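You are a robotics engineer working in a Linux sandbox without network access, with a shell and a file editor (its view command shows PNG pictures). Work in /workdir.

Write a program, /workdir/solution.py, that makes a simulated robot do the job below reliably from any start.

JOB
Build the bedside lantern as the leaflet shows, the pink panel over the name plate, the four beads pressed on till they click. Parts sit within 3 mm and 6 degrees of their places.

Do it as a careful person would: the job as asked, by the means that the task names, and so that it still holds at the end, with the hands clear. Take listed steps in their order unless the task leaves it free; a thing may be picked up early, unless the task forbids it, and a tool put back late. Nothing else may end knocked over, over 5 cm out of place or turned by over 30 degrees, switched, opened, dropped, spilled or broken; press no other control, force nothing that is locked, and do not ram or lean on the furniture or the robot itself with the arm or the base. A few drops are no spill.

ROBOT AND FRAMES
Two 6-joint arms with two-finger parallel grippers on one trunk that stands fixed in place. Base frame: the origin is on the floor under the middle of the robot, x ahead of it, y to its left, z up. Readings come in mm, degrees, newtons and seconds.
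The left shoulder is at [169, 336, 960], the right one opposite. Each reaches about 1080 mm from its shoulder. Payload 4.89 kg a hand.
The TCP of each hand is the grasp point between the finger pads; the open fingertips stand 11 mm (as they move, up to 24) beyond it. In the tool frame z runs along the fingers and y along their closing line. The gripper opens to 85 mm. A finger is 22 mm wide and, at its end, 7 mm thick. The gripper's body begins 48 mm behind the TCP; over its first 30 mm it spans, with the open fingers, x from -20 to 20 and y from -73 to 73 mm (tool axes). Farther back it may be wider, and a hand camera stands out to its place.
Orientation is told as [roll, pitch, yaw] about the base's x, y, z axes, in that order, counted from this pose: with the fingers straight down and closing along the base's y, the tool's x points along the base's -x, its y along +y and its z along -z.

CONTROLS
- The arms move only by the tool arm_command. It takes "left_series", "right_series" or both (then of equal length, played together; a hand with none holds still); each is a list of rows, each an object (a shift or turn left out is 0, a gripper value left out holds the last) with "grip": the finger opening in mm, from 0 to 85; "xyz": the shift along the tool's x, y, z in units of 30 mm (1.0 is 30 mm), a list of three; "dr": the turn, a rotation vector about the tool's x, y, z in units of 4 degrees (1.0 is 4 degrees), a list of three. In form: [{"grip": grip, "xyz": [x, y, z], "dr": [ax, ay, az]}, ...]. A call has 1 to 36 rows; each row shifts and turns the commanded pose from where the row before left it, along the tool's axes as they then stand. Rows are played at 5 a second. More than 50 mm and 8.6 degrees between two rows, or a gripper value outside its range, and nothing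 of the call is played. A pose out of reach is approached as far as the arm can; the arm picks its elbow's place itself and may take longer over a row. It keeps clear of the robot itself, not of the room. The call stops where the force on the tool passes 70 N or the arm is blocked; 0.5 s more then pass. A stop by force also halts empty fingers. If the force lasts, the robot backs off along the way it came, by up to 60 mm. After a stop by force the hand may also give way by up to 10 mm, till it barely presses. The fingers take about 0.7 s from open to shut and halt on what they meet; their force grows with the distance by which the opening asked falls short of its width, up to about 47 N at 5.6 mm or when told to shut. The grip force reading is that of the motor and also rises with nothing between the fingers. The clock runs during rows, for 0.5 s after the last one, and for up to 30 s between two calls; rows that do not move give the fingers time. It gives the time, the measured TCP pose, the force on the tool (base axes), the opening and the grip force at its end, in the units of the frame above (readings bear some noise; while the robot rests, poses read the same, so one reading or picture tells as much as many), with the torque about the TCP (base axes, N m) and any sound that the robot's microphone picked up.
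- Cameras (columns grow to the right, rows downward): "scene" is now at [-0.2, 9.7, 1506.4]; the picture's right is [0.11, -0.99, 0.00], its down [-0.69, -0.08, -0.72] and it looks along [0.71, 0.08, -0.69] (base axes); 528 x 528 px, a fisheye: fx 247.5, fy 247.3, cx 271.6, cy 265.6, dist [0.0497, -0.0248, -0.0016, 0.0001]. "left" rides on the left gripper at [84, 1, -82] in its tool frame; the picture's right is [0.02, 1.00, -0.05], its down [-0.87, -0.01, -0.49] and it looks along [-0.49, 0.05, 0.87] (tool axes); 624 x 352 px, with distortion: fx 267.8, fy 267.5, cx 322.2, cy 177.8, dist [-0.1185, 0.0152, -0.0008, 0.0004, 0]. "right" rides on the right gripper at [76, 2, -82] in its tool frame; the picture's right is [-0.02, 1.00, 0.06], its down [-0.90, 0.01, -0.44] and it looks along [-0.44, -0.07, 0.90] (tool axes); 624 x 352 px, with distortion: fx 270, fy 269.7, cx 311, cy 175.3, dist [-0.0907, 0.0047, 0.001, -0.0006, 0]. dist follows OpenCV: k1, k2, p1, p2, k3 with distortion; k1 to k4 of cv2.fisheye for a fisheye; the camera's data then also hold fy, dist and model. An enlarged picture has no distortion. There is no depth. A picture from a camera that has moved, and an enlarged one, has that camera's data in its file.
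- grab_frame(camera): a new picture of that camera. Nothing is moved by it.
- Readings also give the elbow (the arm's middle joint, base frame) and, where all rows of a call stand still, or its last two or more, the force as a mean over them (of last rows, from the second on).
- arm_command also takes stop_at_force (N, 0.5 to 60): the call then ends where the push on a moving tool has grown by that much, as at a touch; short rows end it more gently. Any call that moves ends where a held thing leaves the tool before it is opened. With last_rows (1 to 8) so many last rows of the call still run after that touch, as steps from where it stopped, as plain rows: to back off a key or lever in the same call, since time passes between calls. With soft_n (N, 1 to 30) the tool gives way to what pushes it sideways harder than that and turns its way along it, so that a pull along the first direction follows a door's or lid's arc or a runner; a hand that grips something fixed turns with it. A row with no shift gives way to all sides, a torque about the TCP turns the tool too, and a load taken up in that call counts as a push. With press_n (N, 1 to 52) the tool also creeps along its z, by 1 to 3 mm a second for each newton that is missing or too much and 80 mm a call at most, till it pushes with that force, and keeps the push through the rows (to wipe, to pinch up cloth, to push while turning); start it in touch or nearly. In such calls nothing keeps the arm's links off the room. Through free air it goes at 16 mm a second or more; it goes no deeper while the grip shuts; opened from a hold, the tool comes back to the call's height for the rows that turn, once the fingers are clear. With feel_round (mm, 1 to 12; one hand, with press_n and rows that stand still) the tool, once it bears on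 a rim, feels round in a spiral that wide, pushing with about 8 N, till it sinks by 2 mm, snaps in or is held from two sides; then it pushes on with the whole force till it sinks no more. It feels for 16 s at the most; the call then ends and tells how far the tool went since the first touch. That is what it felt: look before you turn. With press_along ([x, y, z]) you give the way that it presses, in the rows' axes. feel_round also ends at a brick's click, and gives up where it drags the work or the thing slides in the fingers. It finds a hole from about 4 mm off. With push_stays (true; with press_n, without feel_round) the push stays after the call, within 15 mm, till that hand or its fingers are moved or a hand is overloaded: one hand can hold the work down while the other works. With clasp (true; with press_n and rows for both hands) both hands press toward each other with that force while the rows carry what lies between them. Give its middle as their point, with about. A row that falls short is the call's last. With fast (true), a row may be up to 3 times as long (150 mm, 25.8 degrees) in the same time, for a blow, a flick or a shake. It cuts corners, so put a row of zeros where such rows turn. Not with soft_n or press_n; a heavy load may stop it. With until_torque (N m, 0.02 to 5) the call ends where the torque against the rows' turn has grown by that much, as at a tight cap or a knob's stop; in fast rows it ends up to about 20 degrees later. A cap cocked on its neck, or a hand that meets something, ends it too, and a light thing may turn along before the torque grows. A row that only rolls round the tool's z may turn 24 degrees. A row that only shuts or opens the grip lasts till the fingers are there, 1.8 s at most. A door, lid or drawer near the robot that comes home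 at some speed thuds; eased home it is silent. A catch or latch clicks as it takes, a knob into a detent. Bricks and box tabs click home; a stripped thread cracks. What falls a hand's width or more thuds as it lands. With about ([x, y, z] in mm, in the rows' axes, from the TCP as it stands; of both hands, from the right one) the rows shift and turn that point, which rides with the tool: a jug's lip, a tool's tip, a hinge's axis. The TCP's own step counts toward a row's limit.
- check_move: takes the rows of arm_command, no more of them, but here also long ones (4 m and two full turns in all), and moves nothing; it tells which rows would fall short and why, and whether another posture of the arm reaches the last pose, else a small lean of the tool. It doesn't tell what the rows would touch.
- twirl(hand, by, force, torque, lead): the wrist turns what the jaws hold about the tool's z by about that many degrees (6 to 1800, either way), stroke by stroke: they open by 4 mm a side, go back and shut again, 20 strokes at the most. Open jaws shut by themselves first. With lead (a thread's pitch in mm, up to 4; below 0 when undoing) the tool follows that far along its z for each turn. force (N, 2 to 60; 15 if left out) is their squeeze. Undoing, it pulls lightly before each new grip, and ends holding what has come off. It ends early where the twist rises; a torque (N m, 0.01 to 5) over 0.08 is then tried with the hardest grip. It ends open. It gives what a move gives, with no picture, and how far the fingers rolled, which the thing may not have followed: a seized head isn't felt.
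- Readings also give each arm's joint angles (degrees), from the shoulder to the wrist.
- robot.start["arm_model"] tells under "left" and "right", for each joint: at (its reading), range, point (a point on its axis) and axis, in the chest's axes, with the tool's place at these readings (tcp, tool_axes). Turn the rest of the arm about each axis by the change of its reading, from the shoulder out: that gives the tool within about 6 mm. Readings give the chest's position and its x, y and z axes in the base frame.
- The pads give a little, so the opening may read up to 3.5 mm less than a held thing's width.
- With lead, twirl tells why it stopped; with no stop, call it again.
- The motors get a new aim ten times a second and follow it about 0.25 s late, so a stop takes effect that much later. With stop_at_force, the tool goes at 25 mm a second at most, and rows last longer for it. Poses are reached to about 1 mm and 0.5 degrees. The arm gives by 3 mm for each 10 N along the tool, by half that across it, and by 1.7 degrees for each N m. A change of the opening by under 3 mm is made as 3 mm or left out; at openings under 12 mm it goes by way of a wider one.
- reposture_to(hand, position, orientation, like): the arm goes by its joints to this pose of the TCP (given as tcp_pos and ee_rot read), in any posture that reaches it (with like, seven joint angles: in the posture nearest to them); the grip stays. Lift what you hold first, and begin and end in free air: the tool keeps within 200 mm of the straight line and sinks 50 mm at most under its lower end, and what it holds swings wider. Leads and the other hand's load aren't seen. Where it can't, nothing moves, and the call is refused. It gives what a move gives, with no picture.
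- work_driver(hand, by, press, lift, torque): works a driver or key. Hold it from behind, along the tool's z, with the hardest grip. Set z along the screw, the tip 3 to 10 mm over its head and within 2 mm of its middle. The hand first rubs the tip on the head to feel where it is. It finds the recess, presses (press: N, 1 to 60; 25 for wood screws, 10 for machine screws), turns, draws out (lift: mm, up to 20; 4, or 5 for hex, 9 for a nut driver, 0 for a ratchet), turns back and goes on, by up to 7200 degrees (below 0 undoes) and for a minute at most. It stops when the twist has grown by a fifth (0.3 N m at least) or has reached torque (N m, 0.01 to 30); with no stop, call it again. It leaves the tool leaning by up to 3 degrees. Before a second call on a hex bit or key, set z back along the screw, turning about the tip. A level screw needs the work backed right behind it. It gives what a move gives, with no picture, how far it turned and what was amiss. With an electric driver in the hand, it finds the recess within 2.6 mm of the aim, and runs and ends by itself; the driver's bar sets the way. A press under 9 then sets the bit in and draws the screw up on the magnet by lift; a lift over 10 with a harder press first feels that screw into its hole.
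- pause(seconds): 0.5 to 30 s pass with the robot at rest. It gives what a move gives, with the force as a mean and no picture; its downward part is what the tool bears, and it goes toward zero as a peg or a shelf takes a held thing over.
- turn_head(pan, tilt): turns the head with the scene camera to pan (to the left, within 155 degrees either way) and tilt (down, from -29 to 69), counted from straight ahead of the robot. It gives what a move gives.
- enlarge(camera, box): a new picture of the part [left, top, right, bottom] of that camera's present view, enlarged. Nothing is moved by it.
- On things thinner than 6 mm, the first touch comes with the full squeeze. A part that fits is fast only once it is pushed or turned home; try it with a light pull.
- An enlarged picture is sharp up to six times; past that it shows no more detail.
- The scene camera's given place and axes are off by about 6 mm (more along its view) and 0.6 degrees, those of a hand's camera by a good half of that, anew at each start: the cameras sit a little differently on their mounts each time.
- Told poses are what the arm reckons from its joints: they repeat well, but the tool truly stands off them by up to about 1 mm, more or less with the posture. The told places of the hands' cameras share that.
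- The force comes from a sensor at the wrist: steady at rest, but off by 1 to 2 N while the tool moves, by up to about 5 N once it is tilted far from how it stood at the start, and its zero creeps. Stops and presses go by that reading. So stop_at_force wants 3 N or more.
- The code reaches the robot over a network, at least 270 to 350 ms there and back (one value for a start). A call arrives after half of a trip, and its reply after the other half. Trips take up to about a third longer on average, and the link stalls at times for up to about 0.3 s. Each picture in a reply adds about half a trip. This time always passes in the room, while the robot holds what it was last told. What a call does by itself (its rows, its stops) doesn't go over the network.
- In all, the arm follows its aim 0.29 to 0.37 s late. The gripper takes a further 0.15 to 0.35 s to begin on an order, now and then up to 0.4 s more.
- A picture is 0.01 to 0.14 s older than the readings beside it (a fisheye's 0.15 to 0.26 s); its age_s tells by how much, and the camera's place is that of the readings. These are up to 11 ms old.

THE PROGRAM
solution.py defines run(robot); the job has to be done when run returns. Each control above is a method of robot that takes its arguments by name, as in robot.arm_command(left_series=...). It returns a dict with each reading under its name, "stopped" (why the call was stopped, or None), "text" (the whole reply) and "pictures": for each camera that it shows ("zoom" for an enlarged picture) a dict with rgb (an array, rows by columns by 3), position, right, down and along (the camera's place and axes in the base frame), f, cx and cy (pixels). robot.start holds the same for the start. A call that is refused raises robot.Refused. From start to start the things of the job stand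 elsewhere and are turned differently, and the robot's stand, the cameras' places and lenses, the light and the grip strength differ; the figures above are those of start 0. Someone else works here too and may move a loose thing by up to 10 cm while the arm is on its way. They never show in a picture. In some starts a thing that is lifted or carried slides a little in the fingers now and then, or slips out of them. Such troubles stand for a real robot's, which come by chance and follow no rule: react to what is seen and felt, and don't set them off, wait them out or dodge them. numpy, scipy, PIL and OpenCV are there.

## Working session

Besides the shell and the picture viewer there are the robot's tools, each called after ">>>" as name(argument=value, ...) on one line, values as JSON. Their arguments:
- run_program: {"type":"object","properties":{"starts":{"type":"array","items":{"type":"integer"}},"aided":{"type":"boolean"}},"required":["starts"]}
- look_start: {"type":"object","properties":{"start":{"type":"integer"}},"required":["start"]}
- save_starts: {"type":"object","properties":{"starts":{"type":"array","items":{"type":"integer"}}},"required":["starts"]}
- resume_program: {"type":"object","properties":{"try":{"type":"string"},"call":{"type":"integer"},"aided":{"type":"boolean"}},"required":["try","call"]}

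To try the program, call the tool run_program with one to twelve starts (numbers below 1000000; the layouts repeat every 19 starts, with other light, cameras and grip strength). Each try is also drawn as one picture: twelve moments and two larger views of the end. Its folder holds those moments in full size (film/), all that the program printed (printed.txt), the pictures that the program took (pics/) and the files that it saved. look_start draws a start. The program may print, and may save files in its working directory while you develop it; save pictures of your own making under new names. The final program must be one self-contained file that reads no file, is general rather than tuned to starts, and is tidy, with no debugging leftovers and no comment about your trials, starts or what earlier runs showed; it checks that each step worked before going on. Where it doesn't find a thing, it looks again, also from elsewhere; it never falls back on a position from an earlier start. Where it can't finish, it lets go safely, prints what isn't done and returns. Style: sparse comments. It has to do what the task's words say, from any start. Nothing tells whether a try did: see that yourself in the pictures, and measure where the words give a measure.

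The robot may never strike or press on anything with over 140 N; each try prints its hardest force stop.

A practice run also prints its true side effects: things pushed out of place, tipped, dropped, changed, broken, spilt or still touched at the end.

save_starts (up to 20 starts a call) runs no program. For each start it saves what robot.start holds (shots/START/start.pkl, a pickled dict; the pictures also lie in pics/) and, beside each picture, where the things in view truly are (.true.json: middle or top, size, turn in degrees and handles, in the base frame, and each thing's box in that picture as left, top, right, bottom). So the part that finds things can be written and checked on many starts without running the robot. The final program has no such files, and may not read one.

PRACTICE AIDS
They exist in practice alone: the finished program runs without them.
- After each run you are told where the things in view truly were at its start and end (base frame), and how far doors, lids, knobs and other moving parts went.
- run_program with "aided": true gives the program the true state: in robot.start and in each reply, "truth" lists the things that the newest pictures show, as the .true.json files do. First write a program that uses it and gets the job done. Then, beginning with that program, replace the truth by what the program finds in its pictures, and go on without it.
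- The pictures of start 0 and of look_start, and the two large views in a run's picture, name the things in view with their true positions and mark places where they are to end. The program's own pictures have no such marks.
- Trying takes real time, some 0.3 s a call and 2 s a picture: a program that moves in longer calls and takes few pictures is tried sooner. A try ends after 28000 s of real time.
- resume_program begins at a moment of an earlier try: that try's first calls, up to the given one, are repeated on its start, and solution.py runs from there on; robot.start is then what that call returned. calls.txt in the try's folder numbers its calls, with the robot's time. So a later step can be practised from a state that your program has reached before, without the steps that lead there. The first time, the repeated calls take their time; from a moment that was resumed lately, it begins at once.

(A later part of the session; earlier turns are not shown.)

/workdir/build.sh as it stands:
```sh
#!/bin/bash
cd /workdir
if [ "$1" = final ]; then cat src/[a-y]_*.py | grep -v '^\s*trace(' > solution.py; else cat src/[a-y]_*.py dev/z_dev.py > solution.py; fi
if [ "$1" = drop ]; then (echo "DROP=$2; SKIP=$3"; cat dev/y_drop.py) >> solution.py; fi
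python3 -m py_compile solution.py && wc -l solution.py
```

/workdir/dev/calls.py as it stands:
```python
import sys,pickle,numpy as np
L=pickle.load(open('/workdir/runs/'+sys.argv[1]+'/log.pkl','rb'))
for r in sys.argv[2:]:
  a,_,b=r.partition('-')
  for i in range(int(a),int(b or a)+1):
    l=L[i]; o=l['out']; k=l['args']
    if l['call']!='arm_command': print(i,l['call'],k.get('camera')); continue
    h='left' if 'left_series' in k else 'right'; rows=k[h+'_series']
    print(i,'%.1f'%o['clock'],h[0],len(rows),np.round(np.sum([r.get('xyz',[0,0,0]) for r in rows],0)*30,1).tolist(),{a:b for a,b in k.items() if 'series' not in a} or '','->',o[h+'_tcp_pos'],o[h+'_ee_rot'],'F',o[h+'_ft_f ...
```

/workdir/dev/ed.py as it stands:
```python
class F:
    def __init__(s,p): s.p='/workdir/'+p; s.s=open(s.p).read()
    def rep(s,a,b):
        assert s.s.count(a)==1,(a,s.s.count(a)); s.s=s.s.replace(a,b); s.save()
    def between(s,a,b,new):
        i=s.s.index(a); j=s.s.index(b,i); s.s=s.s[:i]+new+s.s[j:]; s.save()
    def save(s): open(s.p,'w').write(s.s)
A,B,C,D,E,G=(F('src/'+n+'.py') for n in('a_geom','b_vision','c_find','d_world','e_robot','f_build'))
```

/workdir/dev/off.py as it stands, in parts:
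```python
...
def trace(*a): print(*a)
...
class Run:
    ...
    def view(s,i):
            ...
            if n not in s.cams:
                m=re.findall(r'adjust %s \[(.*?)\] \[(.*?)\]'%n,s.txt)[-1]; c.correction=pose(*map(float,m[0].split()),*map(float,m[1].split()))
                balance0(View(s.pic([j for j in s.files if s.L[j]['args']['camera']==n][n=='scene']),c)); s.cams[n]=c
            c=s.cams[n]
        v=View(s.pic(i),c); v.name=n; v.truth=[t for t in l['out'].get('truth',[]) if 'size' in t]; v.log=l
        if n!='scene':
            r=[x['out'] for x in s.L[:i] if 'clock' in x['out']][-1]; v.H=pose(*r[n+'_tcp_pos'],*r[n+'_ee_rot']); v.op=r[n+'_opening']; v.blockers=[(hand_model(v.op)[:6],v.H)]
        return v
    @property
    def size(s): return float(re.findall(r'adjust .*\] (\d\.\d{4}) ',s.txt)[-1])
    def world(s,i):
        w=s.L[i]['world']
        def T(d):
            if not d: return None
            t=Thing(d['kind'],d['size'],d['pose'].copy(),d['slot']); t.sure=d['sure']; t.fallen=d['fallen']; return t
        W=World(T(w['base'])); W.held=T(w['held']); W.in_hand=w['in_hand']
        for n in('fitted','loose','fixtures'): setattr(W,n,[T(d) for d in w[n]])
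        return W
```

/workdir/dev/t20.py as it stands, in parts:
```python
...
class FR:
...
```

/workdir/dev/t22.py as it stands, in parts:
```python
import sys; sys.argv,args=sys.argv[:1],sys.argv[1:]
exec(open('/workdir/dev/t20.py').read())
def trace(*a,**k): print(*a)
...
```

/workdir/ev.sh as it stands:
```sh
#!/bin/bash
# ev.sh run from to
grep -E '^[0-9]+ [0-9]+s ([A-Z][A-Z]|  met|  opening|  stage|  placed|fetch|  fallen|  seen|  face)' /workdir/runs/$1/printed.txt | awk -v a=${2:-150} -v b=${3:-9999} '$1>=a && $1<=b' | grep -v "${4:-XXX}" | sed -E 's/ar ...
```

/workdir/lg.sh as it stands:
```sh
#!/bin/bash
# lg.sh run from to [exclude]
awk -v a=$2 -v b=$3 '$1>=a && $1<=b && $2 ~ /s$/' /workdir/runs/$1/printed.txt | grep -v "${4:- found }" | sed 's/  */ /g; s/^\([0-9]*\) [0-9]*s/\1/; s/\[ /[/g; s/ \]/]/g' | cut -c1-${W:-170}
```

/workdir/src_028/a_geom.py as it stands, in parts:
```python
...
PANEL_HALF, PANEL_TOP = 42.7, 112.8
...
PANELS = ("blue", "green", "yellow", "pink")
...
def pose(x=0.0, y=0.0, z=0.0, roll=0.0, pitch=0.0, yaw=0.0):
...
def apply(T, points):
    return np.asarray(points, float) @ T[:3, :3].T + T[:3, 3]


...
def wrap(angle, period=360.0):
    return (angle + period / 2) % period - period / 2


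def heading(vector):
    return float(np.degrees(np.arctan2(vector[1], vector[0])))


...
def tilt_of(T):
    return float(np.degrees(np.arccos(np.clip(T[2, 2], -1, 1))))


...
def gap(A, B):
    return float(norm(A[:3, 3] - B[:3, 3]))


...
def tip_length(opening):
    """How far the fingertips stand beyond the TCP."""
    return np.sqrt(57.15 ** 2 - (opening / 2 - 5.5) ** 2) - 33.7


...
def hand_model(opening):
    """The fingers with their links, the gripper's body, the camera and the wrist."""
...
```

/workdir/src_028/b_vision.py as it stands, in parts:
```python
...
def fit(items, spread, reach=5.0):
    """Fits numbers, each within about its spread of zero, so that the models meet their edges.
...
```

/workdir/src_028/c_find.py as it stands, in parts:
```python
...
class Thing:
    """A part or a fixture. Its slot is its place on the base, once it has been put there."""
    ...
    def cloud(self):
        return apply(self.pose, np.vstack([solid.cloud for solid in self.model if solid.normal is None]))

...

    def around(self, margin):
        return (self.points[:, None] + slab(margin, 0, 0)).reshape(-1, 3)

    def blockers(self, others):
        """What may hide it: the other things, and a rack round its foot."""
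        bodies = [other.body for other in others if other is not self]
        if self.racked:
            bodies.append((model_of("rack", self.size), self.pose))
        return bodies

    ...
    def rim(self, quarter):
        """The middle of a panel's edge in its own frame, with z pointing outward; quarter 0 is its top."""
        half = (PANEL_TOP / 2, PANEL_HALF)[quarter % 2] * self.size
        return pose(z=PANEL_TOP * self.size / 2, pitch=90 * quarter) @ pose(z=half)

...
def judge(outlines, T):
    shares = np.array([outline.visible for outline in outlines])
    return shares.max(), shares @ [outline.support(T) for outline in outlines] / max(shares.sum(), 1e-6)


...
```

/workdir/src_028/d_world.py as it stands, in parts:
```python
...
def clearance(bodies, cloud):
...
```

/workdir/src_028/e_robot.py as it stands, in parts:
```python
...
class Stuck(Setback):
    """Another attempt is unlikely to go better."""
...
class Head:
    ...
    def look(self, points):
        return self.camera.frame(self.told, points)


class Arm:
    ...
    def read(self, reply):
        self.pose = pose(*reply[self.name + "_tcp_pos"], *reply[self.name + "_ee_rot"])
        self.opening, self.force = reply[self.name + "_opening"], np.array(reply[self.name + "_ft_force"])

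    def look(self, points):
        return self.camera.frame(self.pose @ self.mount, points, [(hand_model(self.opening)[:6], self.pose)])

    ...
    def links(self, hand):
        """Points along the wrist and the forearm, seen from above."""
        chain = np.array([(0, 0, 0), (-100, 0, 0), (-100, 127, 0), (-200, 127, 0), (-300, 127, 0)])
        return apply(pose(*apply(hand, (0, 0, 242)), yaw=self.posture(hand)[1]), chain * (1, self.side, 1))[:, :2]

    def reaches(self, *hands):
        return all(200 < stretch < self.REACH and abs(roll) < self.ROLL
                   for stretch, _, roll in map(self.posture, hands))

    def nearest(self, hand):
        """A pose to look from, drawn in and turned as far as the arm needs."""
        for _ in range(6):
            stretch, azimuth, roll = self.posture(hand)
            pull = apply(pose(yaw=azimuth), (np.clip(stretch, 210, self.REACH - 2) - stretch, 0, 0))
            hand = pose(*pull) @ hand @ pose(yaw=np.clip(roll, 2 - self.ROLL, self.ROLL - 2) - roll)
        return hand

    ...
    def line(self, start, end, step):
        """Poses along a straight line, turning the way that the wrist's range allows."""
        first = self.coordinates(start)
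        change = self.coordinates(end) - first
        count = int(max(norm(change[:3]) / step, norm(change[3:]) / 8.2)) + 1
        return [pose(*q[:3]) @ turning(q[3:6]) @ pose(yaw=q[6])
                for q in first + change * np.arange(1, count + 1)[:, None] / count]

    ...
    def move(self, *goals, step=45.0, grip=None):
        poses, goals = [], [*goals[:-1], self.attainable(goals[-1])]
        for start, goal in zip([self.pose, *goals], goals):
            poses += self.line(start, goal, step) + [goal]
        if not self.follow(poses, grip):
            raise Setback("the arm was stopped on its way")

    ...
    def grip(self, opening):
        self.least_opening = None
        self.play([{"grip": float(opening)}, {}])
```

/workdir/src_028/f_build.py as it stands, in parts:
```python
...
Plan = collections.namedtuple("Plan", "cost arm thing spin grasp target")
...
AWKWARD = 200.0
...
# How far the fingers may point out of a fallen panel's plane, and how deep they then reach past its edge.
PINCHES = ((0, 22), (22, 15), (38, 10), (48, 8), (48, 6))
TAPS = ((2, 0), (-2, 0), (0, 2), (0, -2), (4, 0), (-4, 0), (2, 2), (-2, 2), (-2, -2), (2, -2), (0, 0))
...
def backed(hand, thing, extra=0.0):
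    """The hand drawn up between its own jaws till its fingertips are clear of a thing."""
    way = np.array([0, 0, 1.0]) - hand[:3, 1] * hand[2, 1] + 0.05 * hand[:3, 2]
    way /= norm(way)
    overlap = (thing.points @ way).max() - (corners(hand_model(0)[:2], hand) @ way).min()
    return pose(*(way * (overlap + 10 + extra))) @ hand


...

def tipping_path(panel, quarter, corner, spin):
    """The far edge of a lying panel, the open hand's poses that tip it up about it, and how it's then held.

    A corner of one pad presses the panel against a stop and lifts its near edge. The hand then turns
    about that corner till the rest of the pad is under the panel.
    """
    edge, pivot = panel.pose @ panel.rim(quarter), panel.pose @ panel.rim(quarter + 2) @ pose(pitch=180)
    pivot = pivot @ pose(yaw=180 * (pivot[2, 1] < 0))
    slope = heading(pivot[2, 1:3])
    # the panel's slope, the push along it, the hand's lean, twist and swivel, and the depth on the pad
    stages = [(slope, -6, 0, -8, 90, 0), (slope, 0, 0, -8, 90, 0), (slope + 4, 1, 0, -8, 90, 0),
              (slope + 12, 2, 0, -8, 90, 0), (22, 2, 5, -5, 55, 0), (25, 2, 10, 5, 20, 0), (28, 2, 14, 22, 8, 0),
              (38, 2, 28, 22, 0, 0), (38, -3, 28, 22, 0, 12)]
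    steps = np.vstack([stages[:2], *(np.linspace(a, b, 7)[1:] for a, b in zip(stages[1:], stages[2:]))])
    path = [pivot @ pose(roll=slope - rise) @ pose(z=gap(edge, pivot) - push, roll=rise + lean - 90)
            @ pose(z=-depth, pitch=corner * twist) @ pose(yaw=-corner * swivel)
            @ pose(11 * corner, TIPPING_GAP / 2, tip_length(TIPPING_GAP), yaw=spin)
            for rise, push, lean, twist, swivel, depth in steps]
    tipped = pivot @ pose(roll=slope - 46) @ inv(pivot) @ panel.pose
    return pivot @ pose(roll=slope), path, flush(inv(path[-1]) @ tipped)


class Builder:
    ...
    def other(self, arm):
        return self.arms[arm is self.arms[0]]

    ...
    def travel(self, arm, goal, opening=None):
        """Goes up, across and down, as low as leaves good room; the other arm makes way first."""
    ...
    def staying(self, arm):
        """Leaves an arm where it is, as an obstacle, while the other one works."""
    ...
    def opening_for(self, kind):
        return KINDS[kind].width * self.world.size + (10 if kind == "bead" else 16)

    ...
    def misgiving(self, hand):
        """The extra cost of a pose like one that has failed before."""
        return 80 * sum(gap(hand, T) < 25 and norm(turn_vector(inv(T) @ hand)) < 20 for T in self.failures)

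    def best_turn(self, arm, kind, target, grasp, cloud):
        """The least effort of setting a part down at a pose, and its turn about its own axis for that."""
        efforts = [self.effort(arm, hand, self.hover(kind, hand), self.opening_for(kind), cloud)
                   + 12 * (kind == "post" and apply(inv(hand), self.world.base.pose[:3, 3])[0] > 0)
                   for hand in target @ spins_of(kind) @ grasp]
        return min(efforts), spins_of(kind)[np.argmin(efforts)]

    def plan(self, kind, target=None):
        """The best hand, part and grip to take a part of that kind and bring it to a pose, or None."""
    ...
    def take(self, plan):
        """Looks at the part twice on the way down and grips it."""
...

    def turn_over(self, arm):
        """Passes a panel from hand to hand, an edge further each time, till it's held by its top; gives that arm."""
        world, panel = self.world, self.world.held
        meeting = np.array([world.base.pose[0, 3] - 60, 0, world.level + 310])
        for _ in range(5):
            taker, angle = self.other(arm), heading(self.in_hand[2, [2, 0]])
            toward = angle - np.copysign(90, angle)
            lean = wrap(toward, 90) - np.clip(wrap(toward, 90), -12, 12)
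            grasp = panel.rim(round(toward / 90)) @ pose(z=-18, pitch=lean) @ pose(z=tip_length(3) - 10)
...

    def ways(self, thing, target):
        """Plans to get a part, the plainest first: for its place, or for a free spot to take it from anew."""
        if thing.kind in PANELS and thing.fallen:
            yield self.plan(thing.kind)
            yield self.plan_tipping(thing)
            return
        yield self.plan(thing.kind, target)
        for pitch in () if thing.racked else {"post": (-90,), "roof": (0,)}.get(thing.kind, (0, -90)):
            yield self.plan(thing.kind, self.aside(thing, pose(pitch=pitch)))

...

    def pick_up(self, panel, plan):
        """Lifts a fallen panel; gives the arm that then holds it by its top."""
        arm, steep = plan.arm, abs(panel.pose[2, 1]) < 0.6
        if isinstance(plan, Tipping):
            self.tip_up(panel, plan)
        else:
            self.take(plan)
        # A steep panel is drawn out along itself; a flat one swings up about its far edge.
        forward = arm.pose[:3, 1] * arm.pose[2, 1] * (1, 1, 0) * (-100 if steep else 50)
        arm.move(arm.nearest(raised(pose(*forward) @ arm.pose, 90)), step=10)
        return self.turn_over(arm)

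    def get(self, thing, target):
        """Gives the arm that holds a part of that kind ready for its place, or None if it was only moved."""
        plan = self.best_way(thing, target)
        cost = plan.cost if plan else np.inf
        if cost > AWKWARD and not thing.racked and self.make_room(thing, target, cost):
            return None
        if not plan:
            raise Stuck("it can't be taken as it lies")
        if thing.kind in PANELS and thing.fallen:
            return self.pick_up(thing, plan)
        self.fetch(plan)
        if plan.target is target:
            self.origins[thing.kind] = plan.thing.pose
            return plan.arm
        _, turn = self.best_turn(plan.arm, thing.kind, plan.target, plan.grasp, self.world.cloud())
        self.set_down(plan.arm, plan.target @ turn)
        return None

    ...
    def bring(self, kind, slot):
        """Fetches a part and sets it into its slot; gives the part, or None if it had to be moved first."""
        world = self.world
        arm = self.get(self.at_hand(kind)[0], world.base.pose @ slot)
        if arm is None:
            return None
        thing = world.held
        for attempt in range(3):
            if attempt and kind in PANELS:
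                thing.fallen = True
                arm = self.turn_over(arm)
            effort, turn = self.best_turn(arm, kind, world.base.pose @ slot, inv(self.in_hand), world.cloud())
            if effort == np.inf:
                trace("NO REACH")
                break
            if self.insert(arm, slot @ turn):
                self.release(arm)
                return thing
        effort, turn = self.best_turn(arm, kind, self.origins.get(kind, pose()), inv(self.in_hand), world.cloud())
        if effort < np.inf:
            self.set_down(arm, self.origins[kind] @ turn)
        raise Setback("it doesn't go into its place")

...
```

```bash
cd /workdir && echo 115; W=150 ./ev.sh 029_start115 255 292; echo 136; W=150 ./ev.sh 029_start136 380 420;  echo 135; W=150 ./ev.sh 029_start135 390 425; python3 dev/calls.py 029_start135 407-412 | cut -c1-190
```

```text
115
261 fallen blue [0.9] [632.8, 11.5, 776.6], [-0.7, 0.6, -0.] | err [-0.1 -0.4 0.6] tilt 90
261 fetch blue left cost 83 [677.8 -24.9 776.7] yaw -43 lean 28/112
266 seen [677.5 -25.1 776.2] [27.2 85.4 0.] 0.9 | err [-0.3 -0.4 0.5] tilt 90
272 face [4.4 0.1 -11.1 5.9] 0.2 | err [0.3 1.0 0.8] tilt 67
277 face [3.2 0.0 -12.0 4.1] 0.1 | err [-0.6 0.8 0.5] tilt 67
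281 face [3.8 0.0 -11.9 2.2] 0.4 | err [-0.4 -0.0 0.3] tilt 67
286 face [5.9 0.0 -11.2 6.0] 0.2 | err [-0.4 0.9 0.4] tilt 67
290 face [4.0 0.1 -10.3 5.6] 0.2 | err [-0.4 0.9 0.4] tilt 67
290 SETBACK blue it can't be turned the right way up
290 SET DOWN blue [559.9 373.2 779.6] [0. -0.9 0.3]
136
383 met True [4.4 -8.7 -1.0] [-2.5 4.4 3.6]
392 face [1.1 -0.2 -1.9 -1.7] 0.9 | err [0.2 0. -0.1] tilt 22
392 fetch pink right cost 0 [506.4 19.8 995.1] yaw 90 lean 31/-10
396 seen [506.2 19.7 995.9] [-0.2 -21.7 -0.] 0.9 | err [0.0 -0.3 0.5] tilt 22
406 face [-2.0 0.1 -15.4 0.8] 0.4 | err [-0.1 -0.6 0.5] tilt 35
410 face [0.2 0.0 -8.2 0.6] 0.5 | err [-0.0 -0.8 0.4] tilt 35
414 face [-1.3 0.0 -13.5 0.7] 0.5 | err [0.3 -0.8 0.8] tilt 35
418 face [0.2 0.0 -3.2 0.6] 0.5 | err [0.3 -0.8 0.8] tilt 35
418 SETBACK pink it can't be turned the right way up
418 SET DOWN pink [440.1 254.3 766.5] [-0. -0.5 0.8]
135
392 fallen pink [0.9] [722.5, 176.0, 777.2], [-0.5, -0.8, -0.] | err [-0.4 0.0 0.2] tilt 90
392 fetch pink left cost 79 [690.1 130.6 777.0] yaw -126 lean 17/90
396 seen [690.2 131.2 777.7] [-26.2 86.3 -0.] 0.9 | err [-0.3 0.6 0.5] tilt 90
405 face [-0.7 -0.0 -0.3 0.4] 0.9 | err [-0.1 -1.3 1.4] tilt 45
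405 fetch pink right cost 0 [564.7 38.7 1008.7] yaw 90 lean 45/0
409 seen [565.5 39.6 1008.6] [-0.0 -45.1 -0.] 0.9 | err [0.5 0.1 0.9] tilt 45
412 HANDOVER FAILED
417 face [0.8 0.0 0.3 0.] 0.9 | err [0.1 -0.5 1.4] tilt 45
417 fetch pink right cost 0 [565.1 40.6 1005.7] yaw 90 lean 45/0
421 seen [566.0 41.0 1006.5] [-0.1 -45.1 -0.] 0.9 | err [0.9 -0.4 1.7] tilt 45
424 HANDOVER FAILED
407 enlarge right
408 1075.8 r 7 [47.7, -101.1, 52.5]  -> [566.2, -38.6, 1150.5] [0.2, -44.6, 89.8] F [-0.2, -0.8, -0.9] op 18.8 
409 enlarge right
410 1078.0 r 3 [0.0, 1.0, 0.0]  -> [565.2, -38.5, 1150.5] [0.2, -45.1, 89.8] F [0.1, -0.6, -1.0] op 18.8 
411 1080.9 r 15 [46.0, -0.2, 48.7] {'stop_at_force': 5} -> [565.5, -37.5, 1115.6] [0.2, -45.2, 89.9] F [0.0, -1.2, 0.0] op 18.8 stopped in row 10 
412 1082.6 r 3 [-24.1, 0.1, -25.4]  -> [564.5, -38.6, 1150.6] [0.2, -45.1, 89.8] F [0.0, -0.7, -1.1] op 18.8 
```

```bash
cd /workdir && cat ov.py | head -30; python3 ov.py 2 0.8 029_start115 272 281 && cp m.jpg m2.jpg && python3 ov.py 2 0.8 029_start136 406 418 && python3 - <<'E'
import cv2,numpy as np
a,b=cv2.imread('m2.jpg'),cv2.imread('m.jpg'); cv2.imwrite('m2.jpg',np.vstack([a,b]))
E
python3 ov.py 2 0.8 029_start135 407 409 && python3 -c "
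import cv2,numpy as np
cv2.imwrite('m.jpg',np.vstack([cv2.imread('m2.jpg'),cv2.imread('m.jpg')]))"
```

```text
exec(open('/workdir/dev/off.py').read())
# ov.py ncols scale run call call ... run call ...
ims=[]
for a in sys.argv[3:]:
    if '_' in a: R=Run(a); name=a; continue
    i=max(j for j in R.files if j<=int(a)); v=R.view(i); im=draw(v,[])
    for P in v.log.get('ov',[]):
        for x,y,k in P:
            if max(abs(x),abs(y))<3000: cv2.circle(im,(int(x*16),int(y*16)),13,(0,255,0) if k>.6 else (0,255,255) if k>.15 else (255,0,255),-1,cv2.LINE_AA,shift=4)
    cv2.putText(im,name[4:]+' %d'%i,(3,14),0,.5,(255,255,0),1); ims.append(im)
show(ims,int(sys.argv[1]),float(sys.argv[2]))
```

View /workdir/m.jpg

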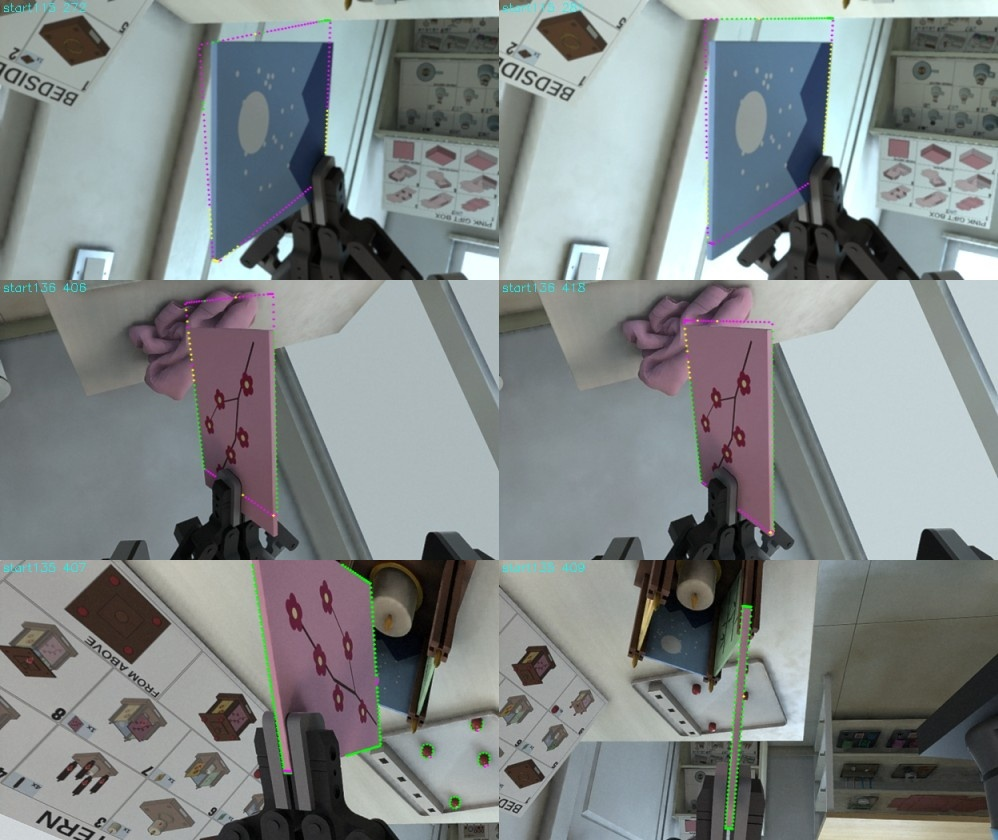

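```bash
cd /workdir && cat dev/off.py | head -50; cat > /tmp/q.py <<'E'
exec(open('/workdir/dev/off.py').read())
for r,c in (('029_start124',312),('029_start131',337),('029_start136',252),('029_start132',236),('029_start132',273)):
    R=Run(r); i=max(j for j in R.files if j<=c); W=R.world(i); th=W.held
    g=inv(W.in_hand); tip=apply(g,(0,0,-tip_length(3)))
    print(r,c,'size %.2f'%W.size,'tip in panel',tip.round(1),'top',round(PANEL_TOP*W.size),'lean %.0f'%tilt_of(g))
    os.system("W=140 ./lg.sh %s %d %d 'found\|lantern\|free'|tail -6"%(r,c-12,c))
E
python3 /tmp/q.py
```

```text
import sys,glob,pickle,json,time
for _f in sorted(glob.glob('/workdir/src/[a-y]_*.py')): exec(compile(open(_f).read(),_f,'exec'))
np.set_printoptions(precision=2,suppress=True,linewidth=170)
class Cam:
    def __init__(s): s.correction=np.eye(4); s.gains=np.ones(3); s.hue_shift=0
def balance0(v):
    p=v.picture['rgb'][::4,::4].reshape(-1,3).astype(float); g=np.ones(3)
    for t in(.35,.2,.15):
        q=p/g; m=(np.ptp(q,axis=1)<t*q.max(1))&(q.max(1)>70)&(p.max(1)<245); g=np.median(p[m]/p[m].mean(1,keepdims=True),0)
    v.camera.gains=g/[1.025,1.02,.955]; v.refresh()
    h=v.hsv.reshape(-1,3); m=(h[:,0]<34)&(h[:,1]>.3)&(h[:,1]<.6)&(h[:,2]>.15); v.camera.hue_shift=np.median(h[m,0])-20; v.refresh()
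def pics(d):
    L=pickle.load(open(d+'/log.pkl','rb')); fs=sorted(glob.glob(d+'/pics/*_zoom.png'),key=lambda f:int(f.split('/')[-1].split('_')[0])); out=[]; last=None
    cams={c:Cam() for c in('left','right','scene')}
    for l in L:
        if 'clock' in l['out']: last=l['out']
        if l['call']=='enlarge':
            f=fs[len(out)]; p=dict(l['out']['pictures']['zoom']); p['rgb']=cv2.imread(f)[...,::-1]
            c=l['args']['camera']; v=View(p,cams[c]); v.tag=l['tag']; v.file=f; v.name=c; v.read=last; v.truth=l['out'].get('truth'); out.append(v)
            if c!='scene':
                v.H=pose(*last[c+'_tcp_pos'],*last[c+'_ee_rot']); v.op=last[c+'_opening']; v.blockers=[(hand_model(v.op)[:6],v.H)]
    done=set()
    for v in out:
        if v.name not in done and v.tag in('sbase','cal','base0','posts','bead'): balance0(v); done.add(v.name)
    for v in out: v.refresh()
    return out
def truth(d):
    L=pickle.load(open(d+'/log.pkl','rb')); T=[]
    for l in L:
        for t in l['out'].get('truth',[]):
            if not any(u['name']==t['name'] and norm(np.subtract(u['centre'],t['centre']))<5 for u in T): T.append(t)
    return T
def tp(t): return pose(t['centre'][0],t['centre'][1],t['foot_top_z'][0],yaw=t['yaw'])
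def draw(v,ots,sc=1):
    im=cv2.resize(np.ascontiguousarray(v.rgb[...,::-1]*1.25).clip(0,255).astype(np.uint8),None,fx=sc,fy=sc,interpolation=cv2.INTER_CUBIC)
    for o,T in ots:
        if not len(o.points): continue
        ok=(abs(o.misses(T)+o.swell)<np.maximum(1.2,.5/o.grain))*o.trust if hasattr(o,'edges') else np.ones(len(o.points))
        for u,k in zip(v.project(apply(T,o.points)),ok):
            if abs(u).max()<3000: cv2.circle(im,tuple((((u+.5)*sc-.5)*16).astype(int).tolist()),14,(0,255,0) if k>.6 else (0,255,255) if k>.15 else (255,0,255),-1,cv2.LINE_AA,shift=4)
    return im
def show(ims,n=3,sc=1):
    ims=[cv2.resize(i,None,fx=sc,fy=sc,interpolation=cv2.INTER_AREA) for i in ims]
    h=max(i.shape[0] for i in ims); w=max(i.shape[1] for i in ims)
    ims=[np.pad(i,((0,h-i.shape[0]),(0,w-i.shape[1]),(0,0))) for i in ims]
    while len(ims)%n: ims.append(ims[0]*0)
    cv2.imwrite('/workdir/m.jpg',np.vstack([np.hstack(ims[i:i+n]) for i in range(0,len(ims),n)]),[1,90])
def calib(V,h,B,s,tags=('cal',)):
    M=model_of('base',s); vs=[v for v in V if v.name==h and v.tag in tags]
    pl=lambda v:(lambda x:v.told@inv(pose(*x[:6]))@inv(v.told)@B@pose(*x[6:9],yaw=x[9])@scaling(1+x[10]))
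302 face [0.26 0.08 -3.55 -0.26] 0.89 | err [0.06 0.18 0.62] tilt 45
306 held [-0.54 0.16 0.13] [0.06 0.03 -0.19] 1.09/1.09 | err [0.25 0.33 0.07] tilt 0
309 aimed [0.07 0.4 124.4] | err [-1.03 0.7 0.31] tilt 0
312 inserted short 13.4 [-0.6 -0.3 2.1]
312 RETRY blue 13.4
329 face [1.26 -0.39 -0.63 5.4] 1.00 | err [-0.06 -0.36 0.71] tilt 29
332 held [0.39 0.09 0.18] [0.01 -0.04 0.29] 1.09/1.09 | err [0.7 0.26 1.07] tilt 0
334 aimed [-0.52 -0.3 123.36] | err [0.38 -0.3 1.4] tilt 0
337 inserted short 22.6 [-0.8 0.1 1.2]
337 RETRY yellow 22.6
243 face [0.54 0.23 1.87 -0.2] 0.88 | err [-0.28 -0.62 0.02] tilt 44
246 held [-0.53 -0.16 -0.03] [0.04 0.08 0.08] 1.00/1.00 | err [-0.1 -0.18 -0.54] tilt 0
249 aimed [-0.45 0.13 125.88] | err [-1.18 0.29 0.4] tilt 0
252 inserted short 27.0 [0. -0.3 1.5]
252 RETRY blue 27.0
226 seen [596.01 25.62 1001.95] [0.32 -23.24 -0.] 0.96 | err [0.19 -0.74 0.34] tilt 23
236 face [0.08 0.39 1.47 -0.13] 0.78 | err [0.14 -1.9 1.41] tilt 34
236 NO REACH
236 SETBACK blue it doesn't go into its place
236 SET DOWN blue [520.14 213.59 773.4] [-0. -0.57 0.82]
261 fetch blue right cost 0 [596.51 32.63 1006.03] yaw 90 lean 43/0
265 seen [596.64 32.95 1005.66] [0.22 42.38 -0.] 0.95 | err [-0.09 -0.95 0.39] tilt 43
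273 face [0.29 -0.41 0.84 -0.11] 0.83 | err [-0.13 -1.97 1.14] tilt 45
273 NO REACH
273 SETBACK blue it doesn't go into its place
273 SET DOWN blue [519.76 221.65 779.5] [0. -0.7 0.71]
029_start124 312 size 1.05 tip in panel [ 35.6  -0.1 107.7] top 118 lean 0
029_start131 337 size 1.04 tip in panel [ 36.4   0.4 100.4] top 117 lean 17
029_start136 252 size 1.06 tip in panel [35.4 -0.2 95.5] top 120 lean 1
029_start132 236 size 1.05 tip in panel [ 1.7  0.  90.3] top 118 lean 10
029_start132 273 size 1.05 tip in panel [-0.5  0.  90.2] top 118 lean 0/tmp/q.py:6: SyntaxWarning: invalid escape sequence '\|'
  os.system("W=140 ./lg.sh %s %d %d 'found\|lantern\|free'|tail -6"%(r,c-12,c))
```

```bash
cd /workdir && python3 - <<'E'
exec(open('dev/ed.py').read())
G.between("    def turn_over(self","    def ways(self",'''    def plan_handover(self, arm, aim):
        """Where to hold a panel out, and the other hand's grasp on it, at about an angle from its top."""
        world, panel, options = self.world, self.world.held, []
        meeting = np.array([world.base.pose[0, 3] - 60, 0, world.level + 310])
        for apart, side, shift in itertools.product(range(60, 121, 10), (1, -1), (0, 14, -14)):
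            angle = wrap(grip_angle(self.in_hand) + side * apart)
            grasp = edge_grasp(panel, angle, shift)
            hand = min((pose(roll=-arm.side * apart / 2) @ pose(yaw=yaw) for yaw in (90, -90)),
                       key=lambda T: tilt_of(T @ self.in_hand @ grasp))
            panel.pose = hand @ self.in_hand
            hand = pose(*(meeting - panel.middle)) @ hand
            panel.pose = hand @ self.in_hand
            grasp = grasp @ pose(yaw=180 * ((panel.pose @ grasp)[2, 0] < 0))
            way = self.other(arm).line(backed(panel.pose @ grasp, panel, 30), panel.pose @ grasp, 20)
            room = clearance([(hand_model(20), T) for T in way], Thing("hand", 1.0, hand).cloud)
            cost = abs(abs(angle) - aim) + abs(apart - 90) / 3 + abs(shift) + 20 * max(0, 12 - room)
            options.append((cost + self.misgiving(way[-1]), hand, grasp))
        return min(options, key=lambda option: option[0])[1:]

    def turn_over(self, arm, target):
        """Passes a panel from hand to hand till one holds it by its top and can fit it; gives that arm."""
        world, panel = self.world, self.world.held

        def effort(holder, grasp=edge_grasp(panel, 0, 0)):
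            return self.best_turn(holder, panel.kind, target, grasp, world.cloud())[0]

        for slant in (35, 50, 25) * 4:
            taker, angle = self.other(arm), abs(grip_angle(self.in_hand))
            last = effort(taker) + 75 * np.sign(abs(angle - 90) - 45) < effort(arm)
            hand, grasp = self.plan_handover(arm, 0 if last else 90)
            trace("  present", arm.name, "%.0f" % grip_angle(self.in_hand), "to %.0f" % grip_angle(inv(grasp)), effort(arm), effort(taker))
            self.travel(arm, hand)
            with self.staying(arm):
                if not self.sight_face(arm, grasp, slant):
                    continue
            if angle < 26 and effort(arm, inv(self.in_hand)) < AWKWARD:
                return arm
            world.loose.append(panel)
            try:
                panel.sure = True
                with self.staying(arm):
                    self.take(Plan(0, taker, panel, np.eye(4), grasp, None))
            except Setback:
                trace("HANDOVER FAILED")
                world.loose = [thing for thing in world.loose if thing.kind != panel.kind]
                continue
            arm.grip(self.opening_for(panel.kind))
            arm.move(arm.pose @ pose(z=70))
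            arm = taker
        raise Stuck("it can't be turned the right way up")

    def sight_face(self, arm, grasp, slant):
        """Fits how a panel sits in one hand with the other's camera; tells whether it sits as was thought."""
        panel, start = self.world.held, arm.pose @ self.in_hand
        panel.pose, looker = start, self.other(arm)
        hands = [start @ grasp @ pose(roll=roll) @ pose(z=110) for roll in (slant, -slant)]
        self.travel(looker, looker.nearest(min(hands, key=lambda T: T[0, 3])), 85)

        def place(x):
            return arm.pose @ pose(*x[:3], pitch=x[3]) @ self.in_hand

        items = [(looker.look(panel.around(30)), panel.model, place, panel.blockers(self.world.things))]
        fits = [fit(items, (reach / 2, 0.5, reach / 2, reach / 2.5), reach) for reach in (4, 12, 25)]
        support, T = max(((judge(outlines, place(x))[1], place(x)) for x, outlines in fits), key=lambda entry: entry[0])
        if support > 0.55:
            panel.pose, self.in_hand = T, inv(arm.pose) @ T
        trace("  face", (inv(start) @ T)[:3, 3], "%.2f" % support, check=panel)
        return support > 0.55 and gap(T @ grasp, start @ grasp) < 6

''')
G.rep('''def tipping_path(panel''','''def grip_angle(in_hand):
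    """The angle from a held panel's top round to the hand."""
    return heading(in_hand[2, [2, 0]])


def edge_grasp(panel, angle, shift):
    return panel.rim(round(angle / 90)) @ pose(shift, 0, -18, pitch=wrap(angle, 90)) @ pose(z=tip_length(3) - 10)


def tipping_path(panel''')
G.rep("    def pick_up(self, panel, plan):","    def pick_up(self, panel, plan, target):")
G.rep("        return self.turn_over(arm)\n","        return self.turn_over(arm, target)\n")
G.rep("return self.pick_up(thing, plan)","return self.pick_up(thing, plan, target)")
G.rep("arm = self.turn_over(arm)","arm = self.turn_over(arm, world.base.pose @ slot)")
G.rep("(48, 8), (48, 6))","(48, 8), (48, 6), (2, 6))")
G.rep('''        if cost > AWKWARD and not thing.racked and self.make_room''','''        if cost > AWKWARD and not (thing.racked or thing.steep) and self.make_room''')
G.rep('''        arm, steep = plan.arm, abs(panel.pose[2, 1]) < 0.6''','''        arm, steep = plan.arm, panel.steep''')
C.rep('''    def around(self, margin):''','''    @property
    def steep(self):
        return self.kind in PANELS and abs(self.pose[2, 1]) < 0.6

    def around(self, margin):''')
E
sed -n '/^class Run/,$p' dev/off.py; cat dev/t20.py | head -30
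```

```text
class Run:
    def __init__(s,d):
        s.d='/workdir/runs/'+d; s.L=pickle.load(open(s.d+'/log.pkl','rb')); s.txt=open(s.d+'/printed.txt').read()
        fs=sorted(glob.glob(s.d+'/pics/*_zoom.png'),key=lambda f:int(f.split('/')[-1].split('_')[0]))
        E=[i for i,l in enumerate(s.L) if l['call']=='enlarge']; s.files=dict(zip(E,fs[-len(E):])); s.cams={}
    def at(s,pat): return [int(m.split()[0]) for m in s.txt.split('\n') if re.search(pat,m) and re.match(r'\d+ \d+s',m)]
    def pic(s,i):
        p=dict(s.L[i]['out']['pictures']['zoom']); p['rgb']=cv2.imread(s.files[i])[...,::-1]; return p
    def view(s,i):
        l=s.L[i]; n=l['args']['camera']; c=Cam()
        if 'cam' in l: c.correction,c.gains,c.hue_shift=l['cam']
        else:
            if n not in s.cams:
                m=re.findall(r'adjust %s \[(.*?)\] \[(.*?)\]'%n,s.txt)[-1]; c.correction=pose(*map(float,m[0].split()),*map(float,m[1].split()))
                balance0(View(s.pic([j for j in s.files if s.L[j]['args']['camera']==n][n=='scene']),c)); s.cams[n]=c
            c=s.cams[n]
        v=View(s.pic(i),c); v.name=n; v.truth=[t for t in l['out'].get('truth',[]) if 'size' in t]; v.log=l
        if n!='scene':
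            r=[x['out'] for x in s.L[:i] if 'clock' in x['out']][-1]; v.H=pose(*r[n+'_tcp_pos'],*r[n+'_ee_rot']); v.op=r[n+'_opening']; v.blockers=[(hand_model(v.op)[:6],v.H)]
        return v
    @property
    def size(s): return float(re.findall(r'adjust .*\] (\d\.\d{4}) ',s.txt)[-1])
    def world(s,i):
        w=s.L[i]['world']
        def T(d):
            if not d: return None
            t=Thing(d['kind'],d['size'],d['pose'].copy(),d['slot']); t.sure=d['sure']; t.fallen=d['fallen']; return t
        W=World(T(w['base'])); W.held=T(w['held']); W.in_hand=w['in_hand']
        for n in('fitted','loose','fixtures'): setattr(W,n,[T(d) for d in w[n]])
        return W
exec(open('/workdir/dev/off.py').read())
def trace(*a,**k): pass
class FR:
    def __init__(s,R): 
        s.start=dict(R.L[0]['out']); s.start['pictures']={c:dict(p,rgb=np.zeros((352,624,3))) for c,p in s.start['pictures'].items()}
def say(p,T):
    if p is None: return None
    if isinstance(p,Tipping): return 'tip %.0f %s stop %.0f'%(p.cost,p.arm.name[0],tilt_of(p.stop))
    h=p.thing.pose@p.spin@p.grasp
    return '%s %.0f %s lean %.0f z %.0f skew %.0f tilt %.0f'%('take' if p.target is T or p.target is None else 'move',p.cost,p.arm.name[0],tilt_of(p.grasp),p.grasp[2,3],np.degrees(np.arccos(abs(p.grasp[1,1]))),tilt_of(h))
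def case(R,f):
    m=re.search(r'\n%d \d+s +fallen (\w+) '%f,R.txt); kind=m[1]
    js=[k for k in R.files if k<=f][-3:]
    b=Builder(FR(R)); b.world=W=R.world(js[-1]); W.held=None; b.measured=b.arms
    W.loose=[t for t in W.loose if not t.fallen and (t.kind!=kind or kind in('post','bead'))]
    t=W.discover_fallen([R.view(j) for j in js],kind); s=W.size; n=sum(p.kind==kind for p in W.fitted); x,y=np.array(CORNERS[n])*PITCH*s
    T=W.base.pose@dict(post=pose(x,y,10*s),bead=pose(x,y,149*s),roof=pose(z=143*s)).get(kind,pose(z=28*s))
    return b,W,t,T
if __name__=='__main__':
  for a in sys.argv[1:]:
   for d in sorted(glob.glob('runs/'+a.split(':')[0]+('*' if ':' not in a else ''))):
    R=Run(d[5:]); F=R.at('s +fallen ')
    for f in ([int(x) for x in a.split(':')[1:]] or [[j for j in F if j>i][:2][-1] for i in R.at('s SLIPPED') if any(i<j<i+20 for j in F)]):
        b,W,t,T=case(R,f)
        if not t: print(d,f,'none'); continue
        t0=time.process_time(); p=b.best_way(t,T); t1=time.process_time()
        print(d[5:],f,t.kind,(t.middle-W.base.pose[:3,3]).round(),'tilt %.0f'%(np.degrees(np.arccos(abs(t.pose[2,1]))) if t.kind in PANELS else tilt_of(t.pose)),say(p,T),'%.1fs'%(t1-t0),end=' ')
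        if not p or p.cost>200:
            o=[(b.best_way(t,T,s),s) for s in b.free_shifts(t)]; n=len(o); o=[x for x in o if x[0]]
            q=min(o,key=lambda x:x[0].cost+norm(x[1])/4,default=None)
```

```bash
cd /workdir && cat > dev/t29.py <<'E'
__name__='x'; exec(open('/workdir/dev/t20.py').read())
R=Run(sys.argv[1]); i=int(sys.argv[2]); b=Builder(FR(R)); b.world=W=R.world(i); panel=W.held; rng=np.random.default_rng(0)
for n in range(24):
    ang=rng.choice([0,90,-90,180])+rng.choice([0,22,-22])+rng.normal(0,4); q=round(ang/90); sh=rng.choice([0,.4,-.4,.8,-.8])*(PANEL_HALF,PANEL_TOP/2)[q%2]*panel.size
    b.in_hand=inv(edge_grasp(panel,ang,sh)@pose(z=rng.uniform(5,20),yaw=rng.choice([0,180]))); arm=b.arms[n%2]; can=[b.arms,b.arms[:1],b.arms[1:]][n%3]; out=[]; t=time.process_time()
    for k in range(8):
        a=abs(grip_angle(b.in_hand)); taker=b.other(arm); e=lambda h:30 if h in can else np.inf
        x=apply(inv(b.in_hand),(0,0,-10))[0]
        out.append('%s%.0f'%(arm.name[0],grip_angle(b.in_hand)))
        if a<26 and arm in can and abs(x)<24: break
        last=e(taker)+75*np.sign(abs(a-90)-45)<e(arm)
        hand,grasp=b.plan_handover(arm,0 if last else 90); panel.pose=hand@b.in_hand; T=panel.pose@grasp
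        room=clearance([(hand_model(20),U) for U in taker.line(backed(T,panel,30),T,10)],Thing('hand',1.,hand).cloud)
        ok=arm.reaches(hand,hand@pose(z=70)) and taker.reaches(T,backed(T,panel,70))
        out.append('(r%.0f l%.0f%s)'%(room,KDTree(arm.links(hand)).query(taker.links(T))[0].min(),'' if ok else ' NOREACH'))
        b.in_hand=inv(grasp)
    print('/'.join(h.name[0] for h in can),'sh%.0f'%sh,' '.join(out),'%.1fs'%(time.process_time()-t))
E
python3 dev/t29.py 029_start132 236; python3 dev/t20.py 029_start131:225
cat > /tmp/q.py <<'E'
exec(open('/workdir/dev/off.py').read())
for r,cs in (('029_start115',(272,277,281)),('029_start136',(406,410,418))):
    R=Run(r)
    for c in cs:
        W=R.world(c); v=R.view(c); p=W.held; H=p.pose@inv(W.in_hand); place=lambda x:H@pose(*x[:3],pitch=x[3])@W.in_hand
        items=[(v,p.model,place,p.blockers(W.things))]
        print(r,c,[(x.round(1),round(judge(o,place(x))[1],2)) for x,o in [fit(items,(k/2,.5,k/2,k/2.5),k) for k in (4,12,25)]])
E
python3 /tmp/q.py | sed 's/array//g; s/np.float64//g; s/  */ /g'
```

```text
l/r sh18 l-159 (r12 l335) l-89 (r21 l409) l1 1.9s
l sh-18 r-21 (r21 l356) r49 (r12 l294) r-11 (r9 l334) r59 (r15 l299) r-1 (r13 l299) r59 (r15 l299) r-1 (r13 l299) r59 (r15 l299) 7.5s
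r sh24 l-73 (r15 l375) l7 (r19 l309) l-53 (r13 l296) l7 (r10 l296) l-53 (r13 l296) l7 (r10 l296) l-53 (r13 l296) l7 (r10 l296) 7.4s
l/r sh47 r67 (r40 l367) r-3 1.0s
l sh0 l-23 0.0s
r sh0 r95 (r21 l311) r35 (r16 l304) r95 (r16 l304) r35 (r16 l304) r95 (r16 l304) r35 (r16 l304) r95 (r16 l304) r35 (r16 l304) 7.4s
l/r sh-24 l112 (r15 l464) l2 0.9s
l sh-47 r69 (r11 l404) r-21 (r17 l342) r49 (r12 l294) r-11 (r9 l334) r59 (r15 l299) r-1 (r12 l299) r59 (r15 l299) r-1 (r12 l299) 7.6s
r sh-36 l-178 (r40 l516) l-58 (r14 l366) l22 (r10 l402) l-68 (r19 l338) l2 (r11 l298) l-58 (r14 l298) l2 (r11 l298) l-58 (r14 l298) 7.9s
l/r sh0 r111 (r21 l476) r1 1.0s
l sh47 l-62 (r19 l308) l-122 (r23 l496) l118 (r21 l496) l-122 (r23 l496) l118 (r21 l496) l-122 (r23 l496) l118 (r21 l496) l-122 (r23 l496) 6.8s
r sh18 r-159 (r15 l340) r-89 (r15 l304) r-149 (r16 l304) r-89 (r15 l304) r-149 (r16 l304) r-89 (r15 l304) r-149 (r16 l304) r-89 (r15 l304) 6.9s
l/r sh-18 l5 0.0s
l sh36 r161 (r40 l536) r41 (r10 l481) r-79 (r20 l375) r1 (r13 l299) r-59 (r15 l299) r1 (r13 l299) r-59 (r15 l299) r1 (r13 l299) 7.0s
r sh36 l-155 (r40 l526) l-35 (r9 l431) l65 (r27 l344) l-5 (r10 l297) l55 (r13 l297) l-5 (r10 l297) l55 (r13 l297) l-5 (r10 l297) 6.9s
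l/r sh-47 r-73 (r40 l376) r-3 0.9s
l sh-36 l179 (r40 l448) l-91 (r25 l486) l149 (r12 l486) l-91 (r25 l486) l149 (r12 l486) l-91 (r25 l486) l149 (r12 l486) l-91 (r25 l486) 6.7s
r sh-18 r13 0.0s
l/r sh0 l110 (r22 l477) l-0 0.8s
l sh36 r-163 (r40 l524) r-43 (r8 l456) r67 (r27 l345) r-3 (r10 l298) r57 (r14 l298) r-3 (r10 l298) r57 (r14 l298) r-3 (r10 l298) 6.9s
r sh-18 l166 (r23 l499) l46 (r17 l389) l-44 (r8 l455) l66 (r27 l344) l-4 (r10 l297) l56 (r14 l297) l-4 (r10 l297) l56 (r14 l297) 7.0s
l/r sh36 r18 (r40 l509) r-92 (r19 l410) r-2 1.7s
l sh-36 l5 (r40 l447) l95 (r16 l304) l35 (r16 l304) l95 (r16 l304) l35 (r16 l304) l95 (r16 l304) l35 (r16 l304) l95 (r16 l304) 6.9s
r sh0 r-174 (r23 l421) r96 (r25 l483) r-144 (r12 l483) r96 (r25 l483) r-144 (r12 l483) r96 (r25 l483) r-144 (r12 l483) r96 (r25 l483) 6.6s
029_start131 225 green [ 65. 203.  62.] tilt 78 take 404 l lean 68 z 67 skew 48 tilt 59 6.8s | 4 shifts (array([17., 11.]), 'take 88 l lean 22 z 123 skew 22 tilt 10', 'drag 27') clear 0.4 25s
029_start115 272 [(([-0.9, 0.1, -1.2, -0.2]), (0.66)), (([-1.1, 0.2, -1.3, -0.2]), (0.65)), (([ 4.5, 0.1, -11.1, 5.9]), (0.22))]
029_start115 277 [(([-1.5, -0.2, -1.3, -0.1]), (0.66)), (([-1.7, -0. , -1.4, -0.2]), (0.64)), (([ 3.1, 0.1, -12.1, 3.4]), (0.22))]
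029_start115 281 [(([-1.2, -0. , -0.8, -0.2]), (0.66)), (([-1.4, 0. , -0.9, -0.2]), (0.65)), (([ 3.9, 0.1, -11.9, 2.3]), (0.41))]
029_start136 406 [(([ 0.6, 0.1, -0.3, 0.7]), (0.79)), (([ 0.7, 0.1, -0.3, 0.7]), (0.79)), (([ -2.1, 0.1, -15.7, 0.8]), (0.45))]
029_start136 410 [(([ 1.3, -0.1, -0.3, 0.5]), (0.81)), (([ 1.4, -0.1, -0.4, 0.5]), (0.81)), (([ 0.5, -0. , -6.4, 0.6]), (0.47))]
029_start136 418 [(([ 0.7, 0.1, -0.4, 0.5]), (0.79)), (([ 0.8, 0.1, -0.4, 0.6]), (0.79)), (([ 0.3, 0.1, -3.3, 0.7]), (0.52))]
```

```bash
cd /workdir && sed -i 's/        b.in_hand=inv(grasp)$/        b.in_hand=inv(grasp); arm=taker/' dev/t29.py && python3 dev/t29.py 029_start132 236
```

```text
l/r sh18 l-159 (r12 l335) r-89 (r21 l409) l1 1.8s
l sh-18 r-21 (r21 l356) l49 (r26 l495) r-71 (r19 l339) l-1 2.5s
r sh24 l-73 (r15 l375) r7 0.9s
l/r sh47 r67 (r40 l367) l-3 0.9s
l sh0 l-23 0.0s
r sh0 r95 (r21 l311) l35 (r9 l431) r-65 (r28 l497) l55 (r14 l297) r-5 3.4s
l/r sh-24 l112 (r15 l464) r2 0.8s
l sh-47 r69 (r11 l404) l-21 0.8s
r sh-36 l-178 (r40 l516) r-58 (r23 l496) l62 (r16 l300) r2 2.5s
l/r sh0 r111 (r21 l476) l1 0.8s
l sh47 l-62 (r19 l308) r-122 (r16 l491) l-2 1.6s
r sh18 r-159 (r15 l340) l-89 (r21 l409) r1 1.7s
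l/r sh-18 l5 0.0s
l sh36 r161 (r40 l536) l41 (r10 l481) r-79 (r20 l375) l1 2.7s
r sh36 l-155 (r40 l526) r-35 (r16 l304) l-95 (r18 l410) r-5 2.6s
l/r sh-47 r-73 (r40 l376) l-3 0.9s
l sh-36 l179 (r40 l448) r-91 (r20 l409) l-1 1.7s
r sh-18 r13 0.0s
l/r sh0 l110 (r22 l477) r-0 0.8s
l sh36 r-163 (r40 l524) l-43 (r17 l302) r-103 (r17 l440) l-3 2.6s
r sh-18 l166 (r23 l499) r46 (r27 l494) l-74 (r21 l373) r6 2.6s
l/r sh36 r18 (r40 l509) l-92 (r19 l410) r-2 1.7s
l sh-36 l5 (r40 l447) r95 (r18 l410) l5 1.7s
r sh0 r-174 (r23 l421) l96 (r17 l410) r6 1.8s
```

```bash
cd /workdir && ./build.sh drop PANELS "('bead','roof')"
```

```text
2216 solution.py
```

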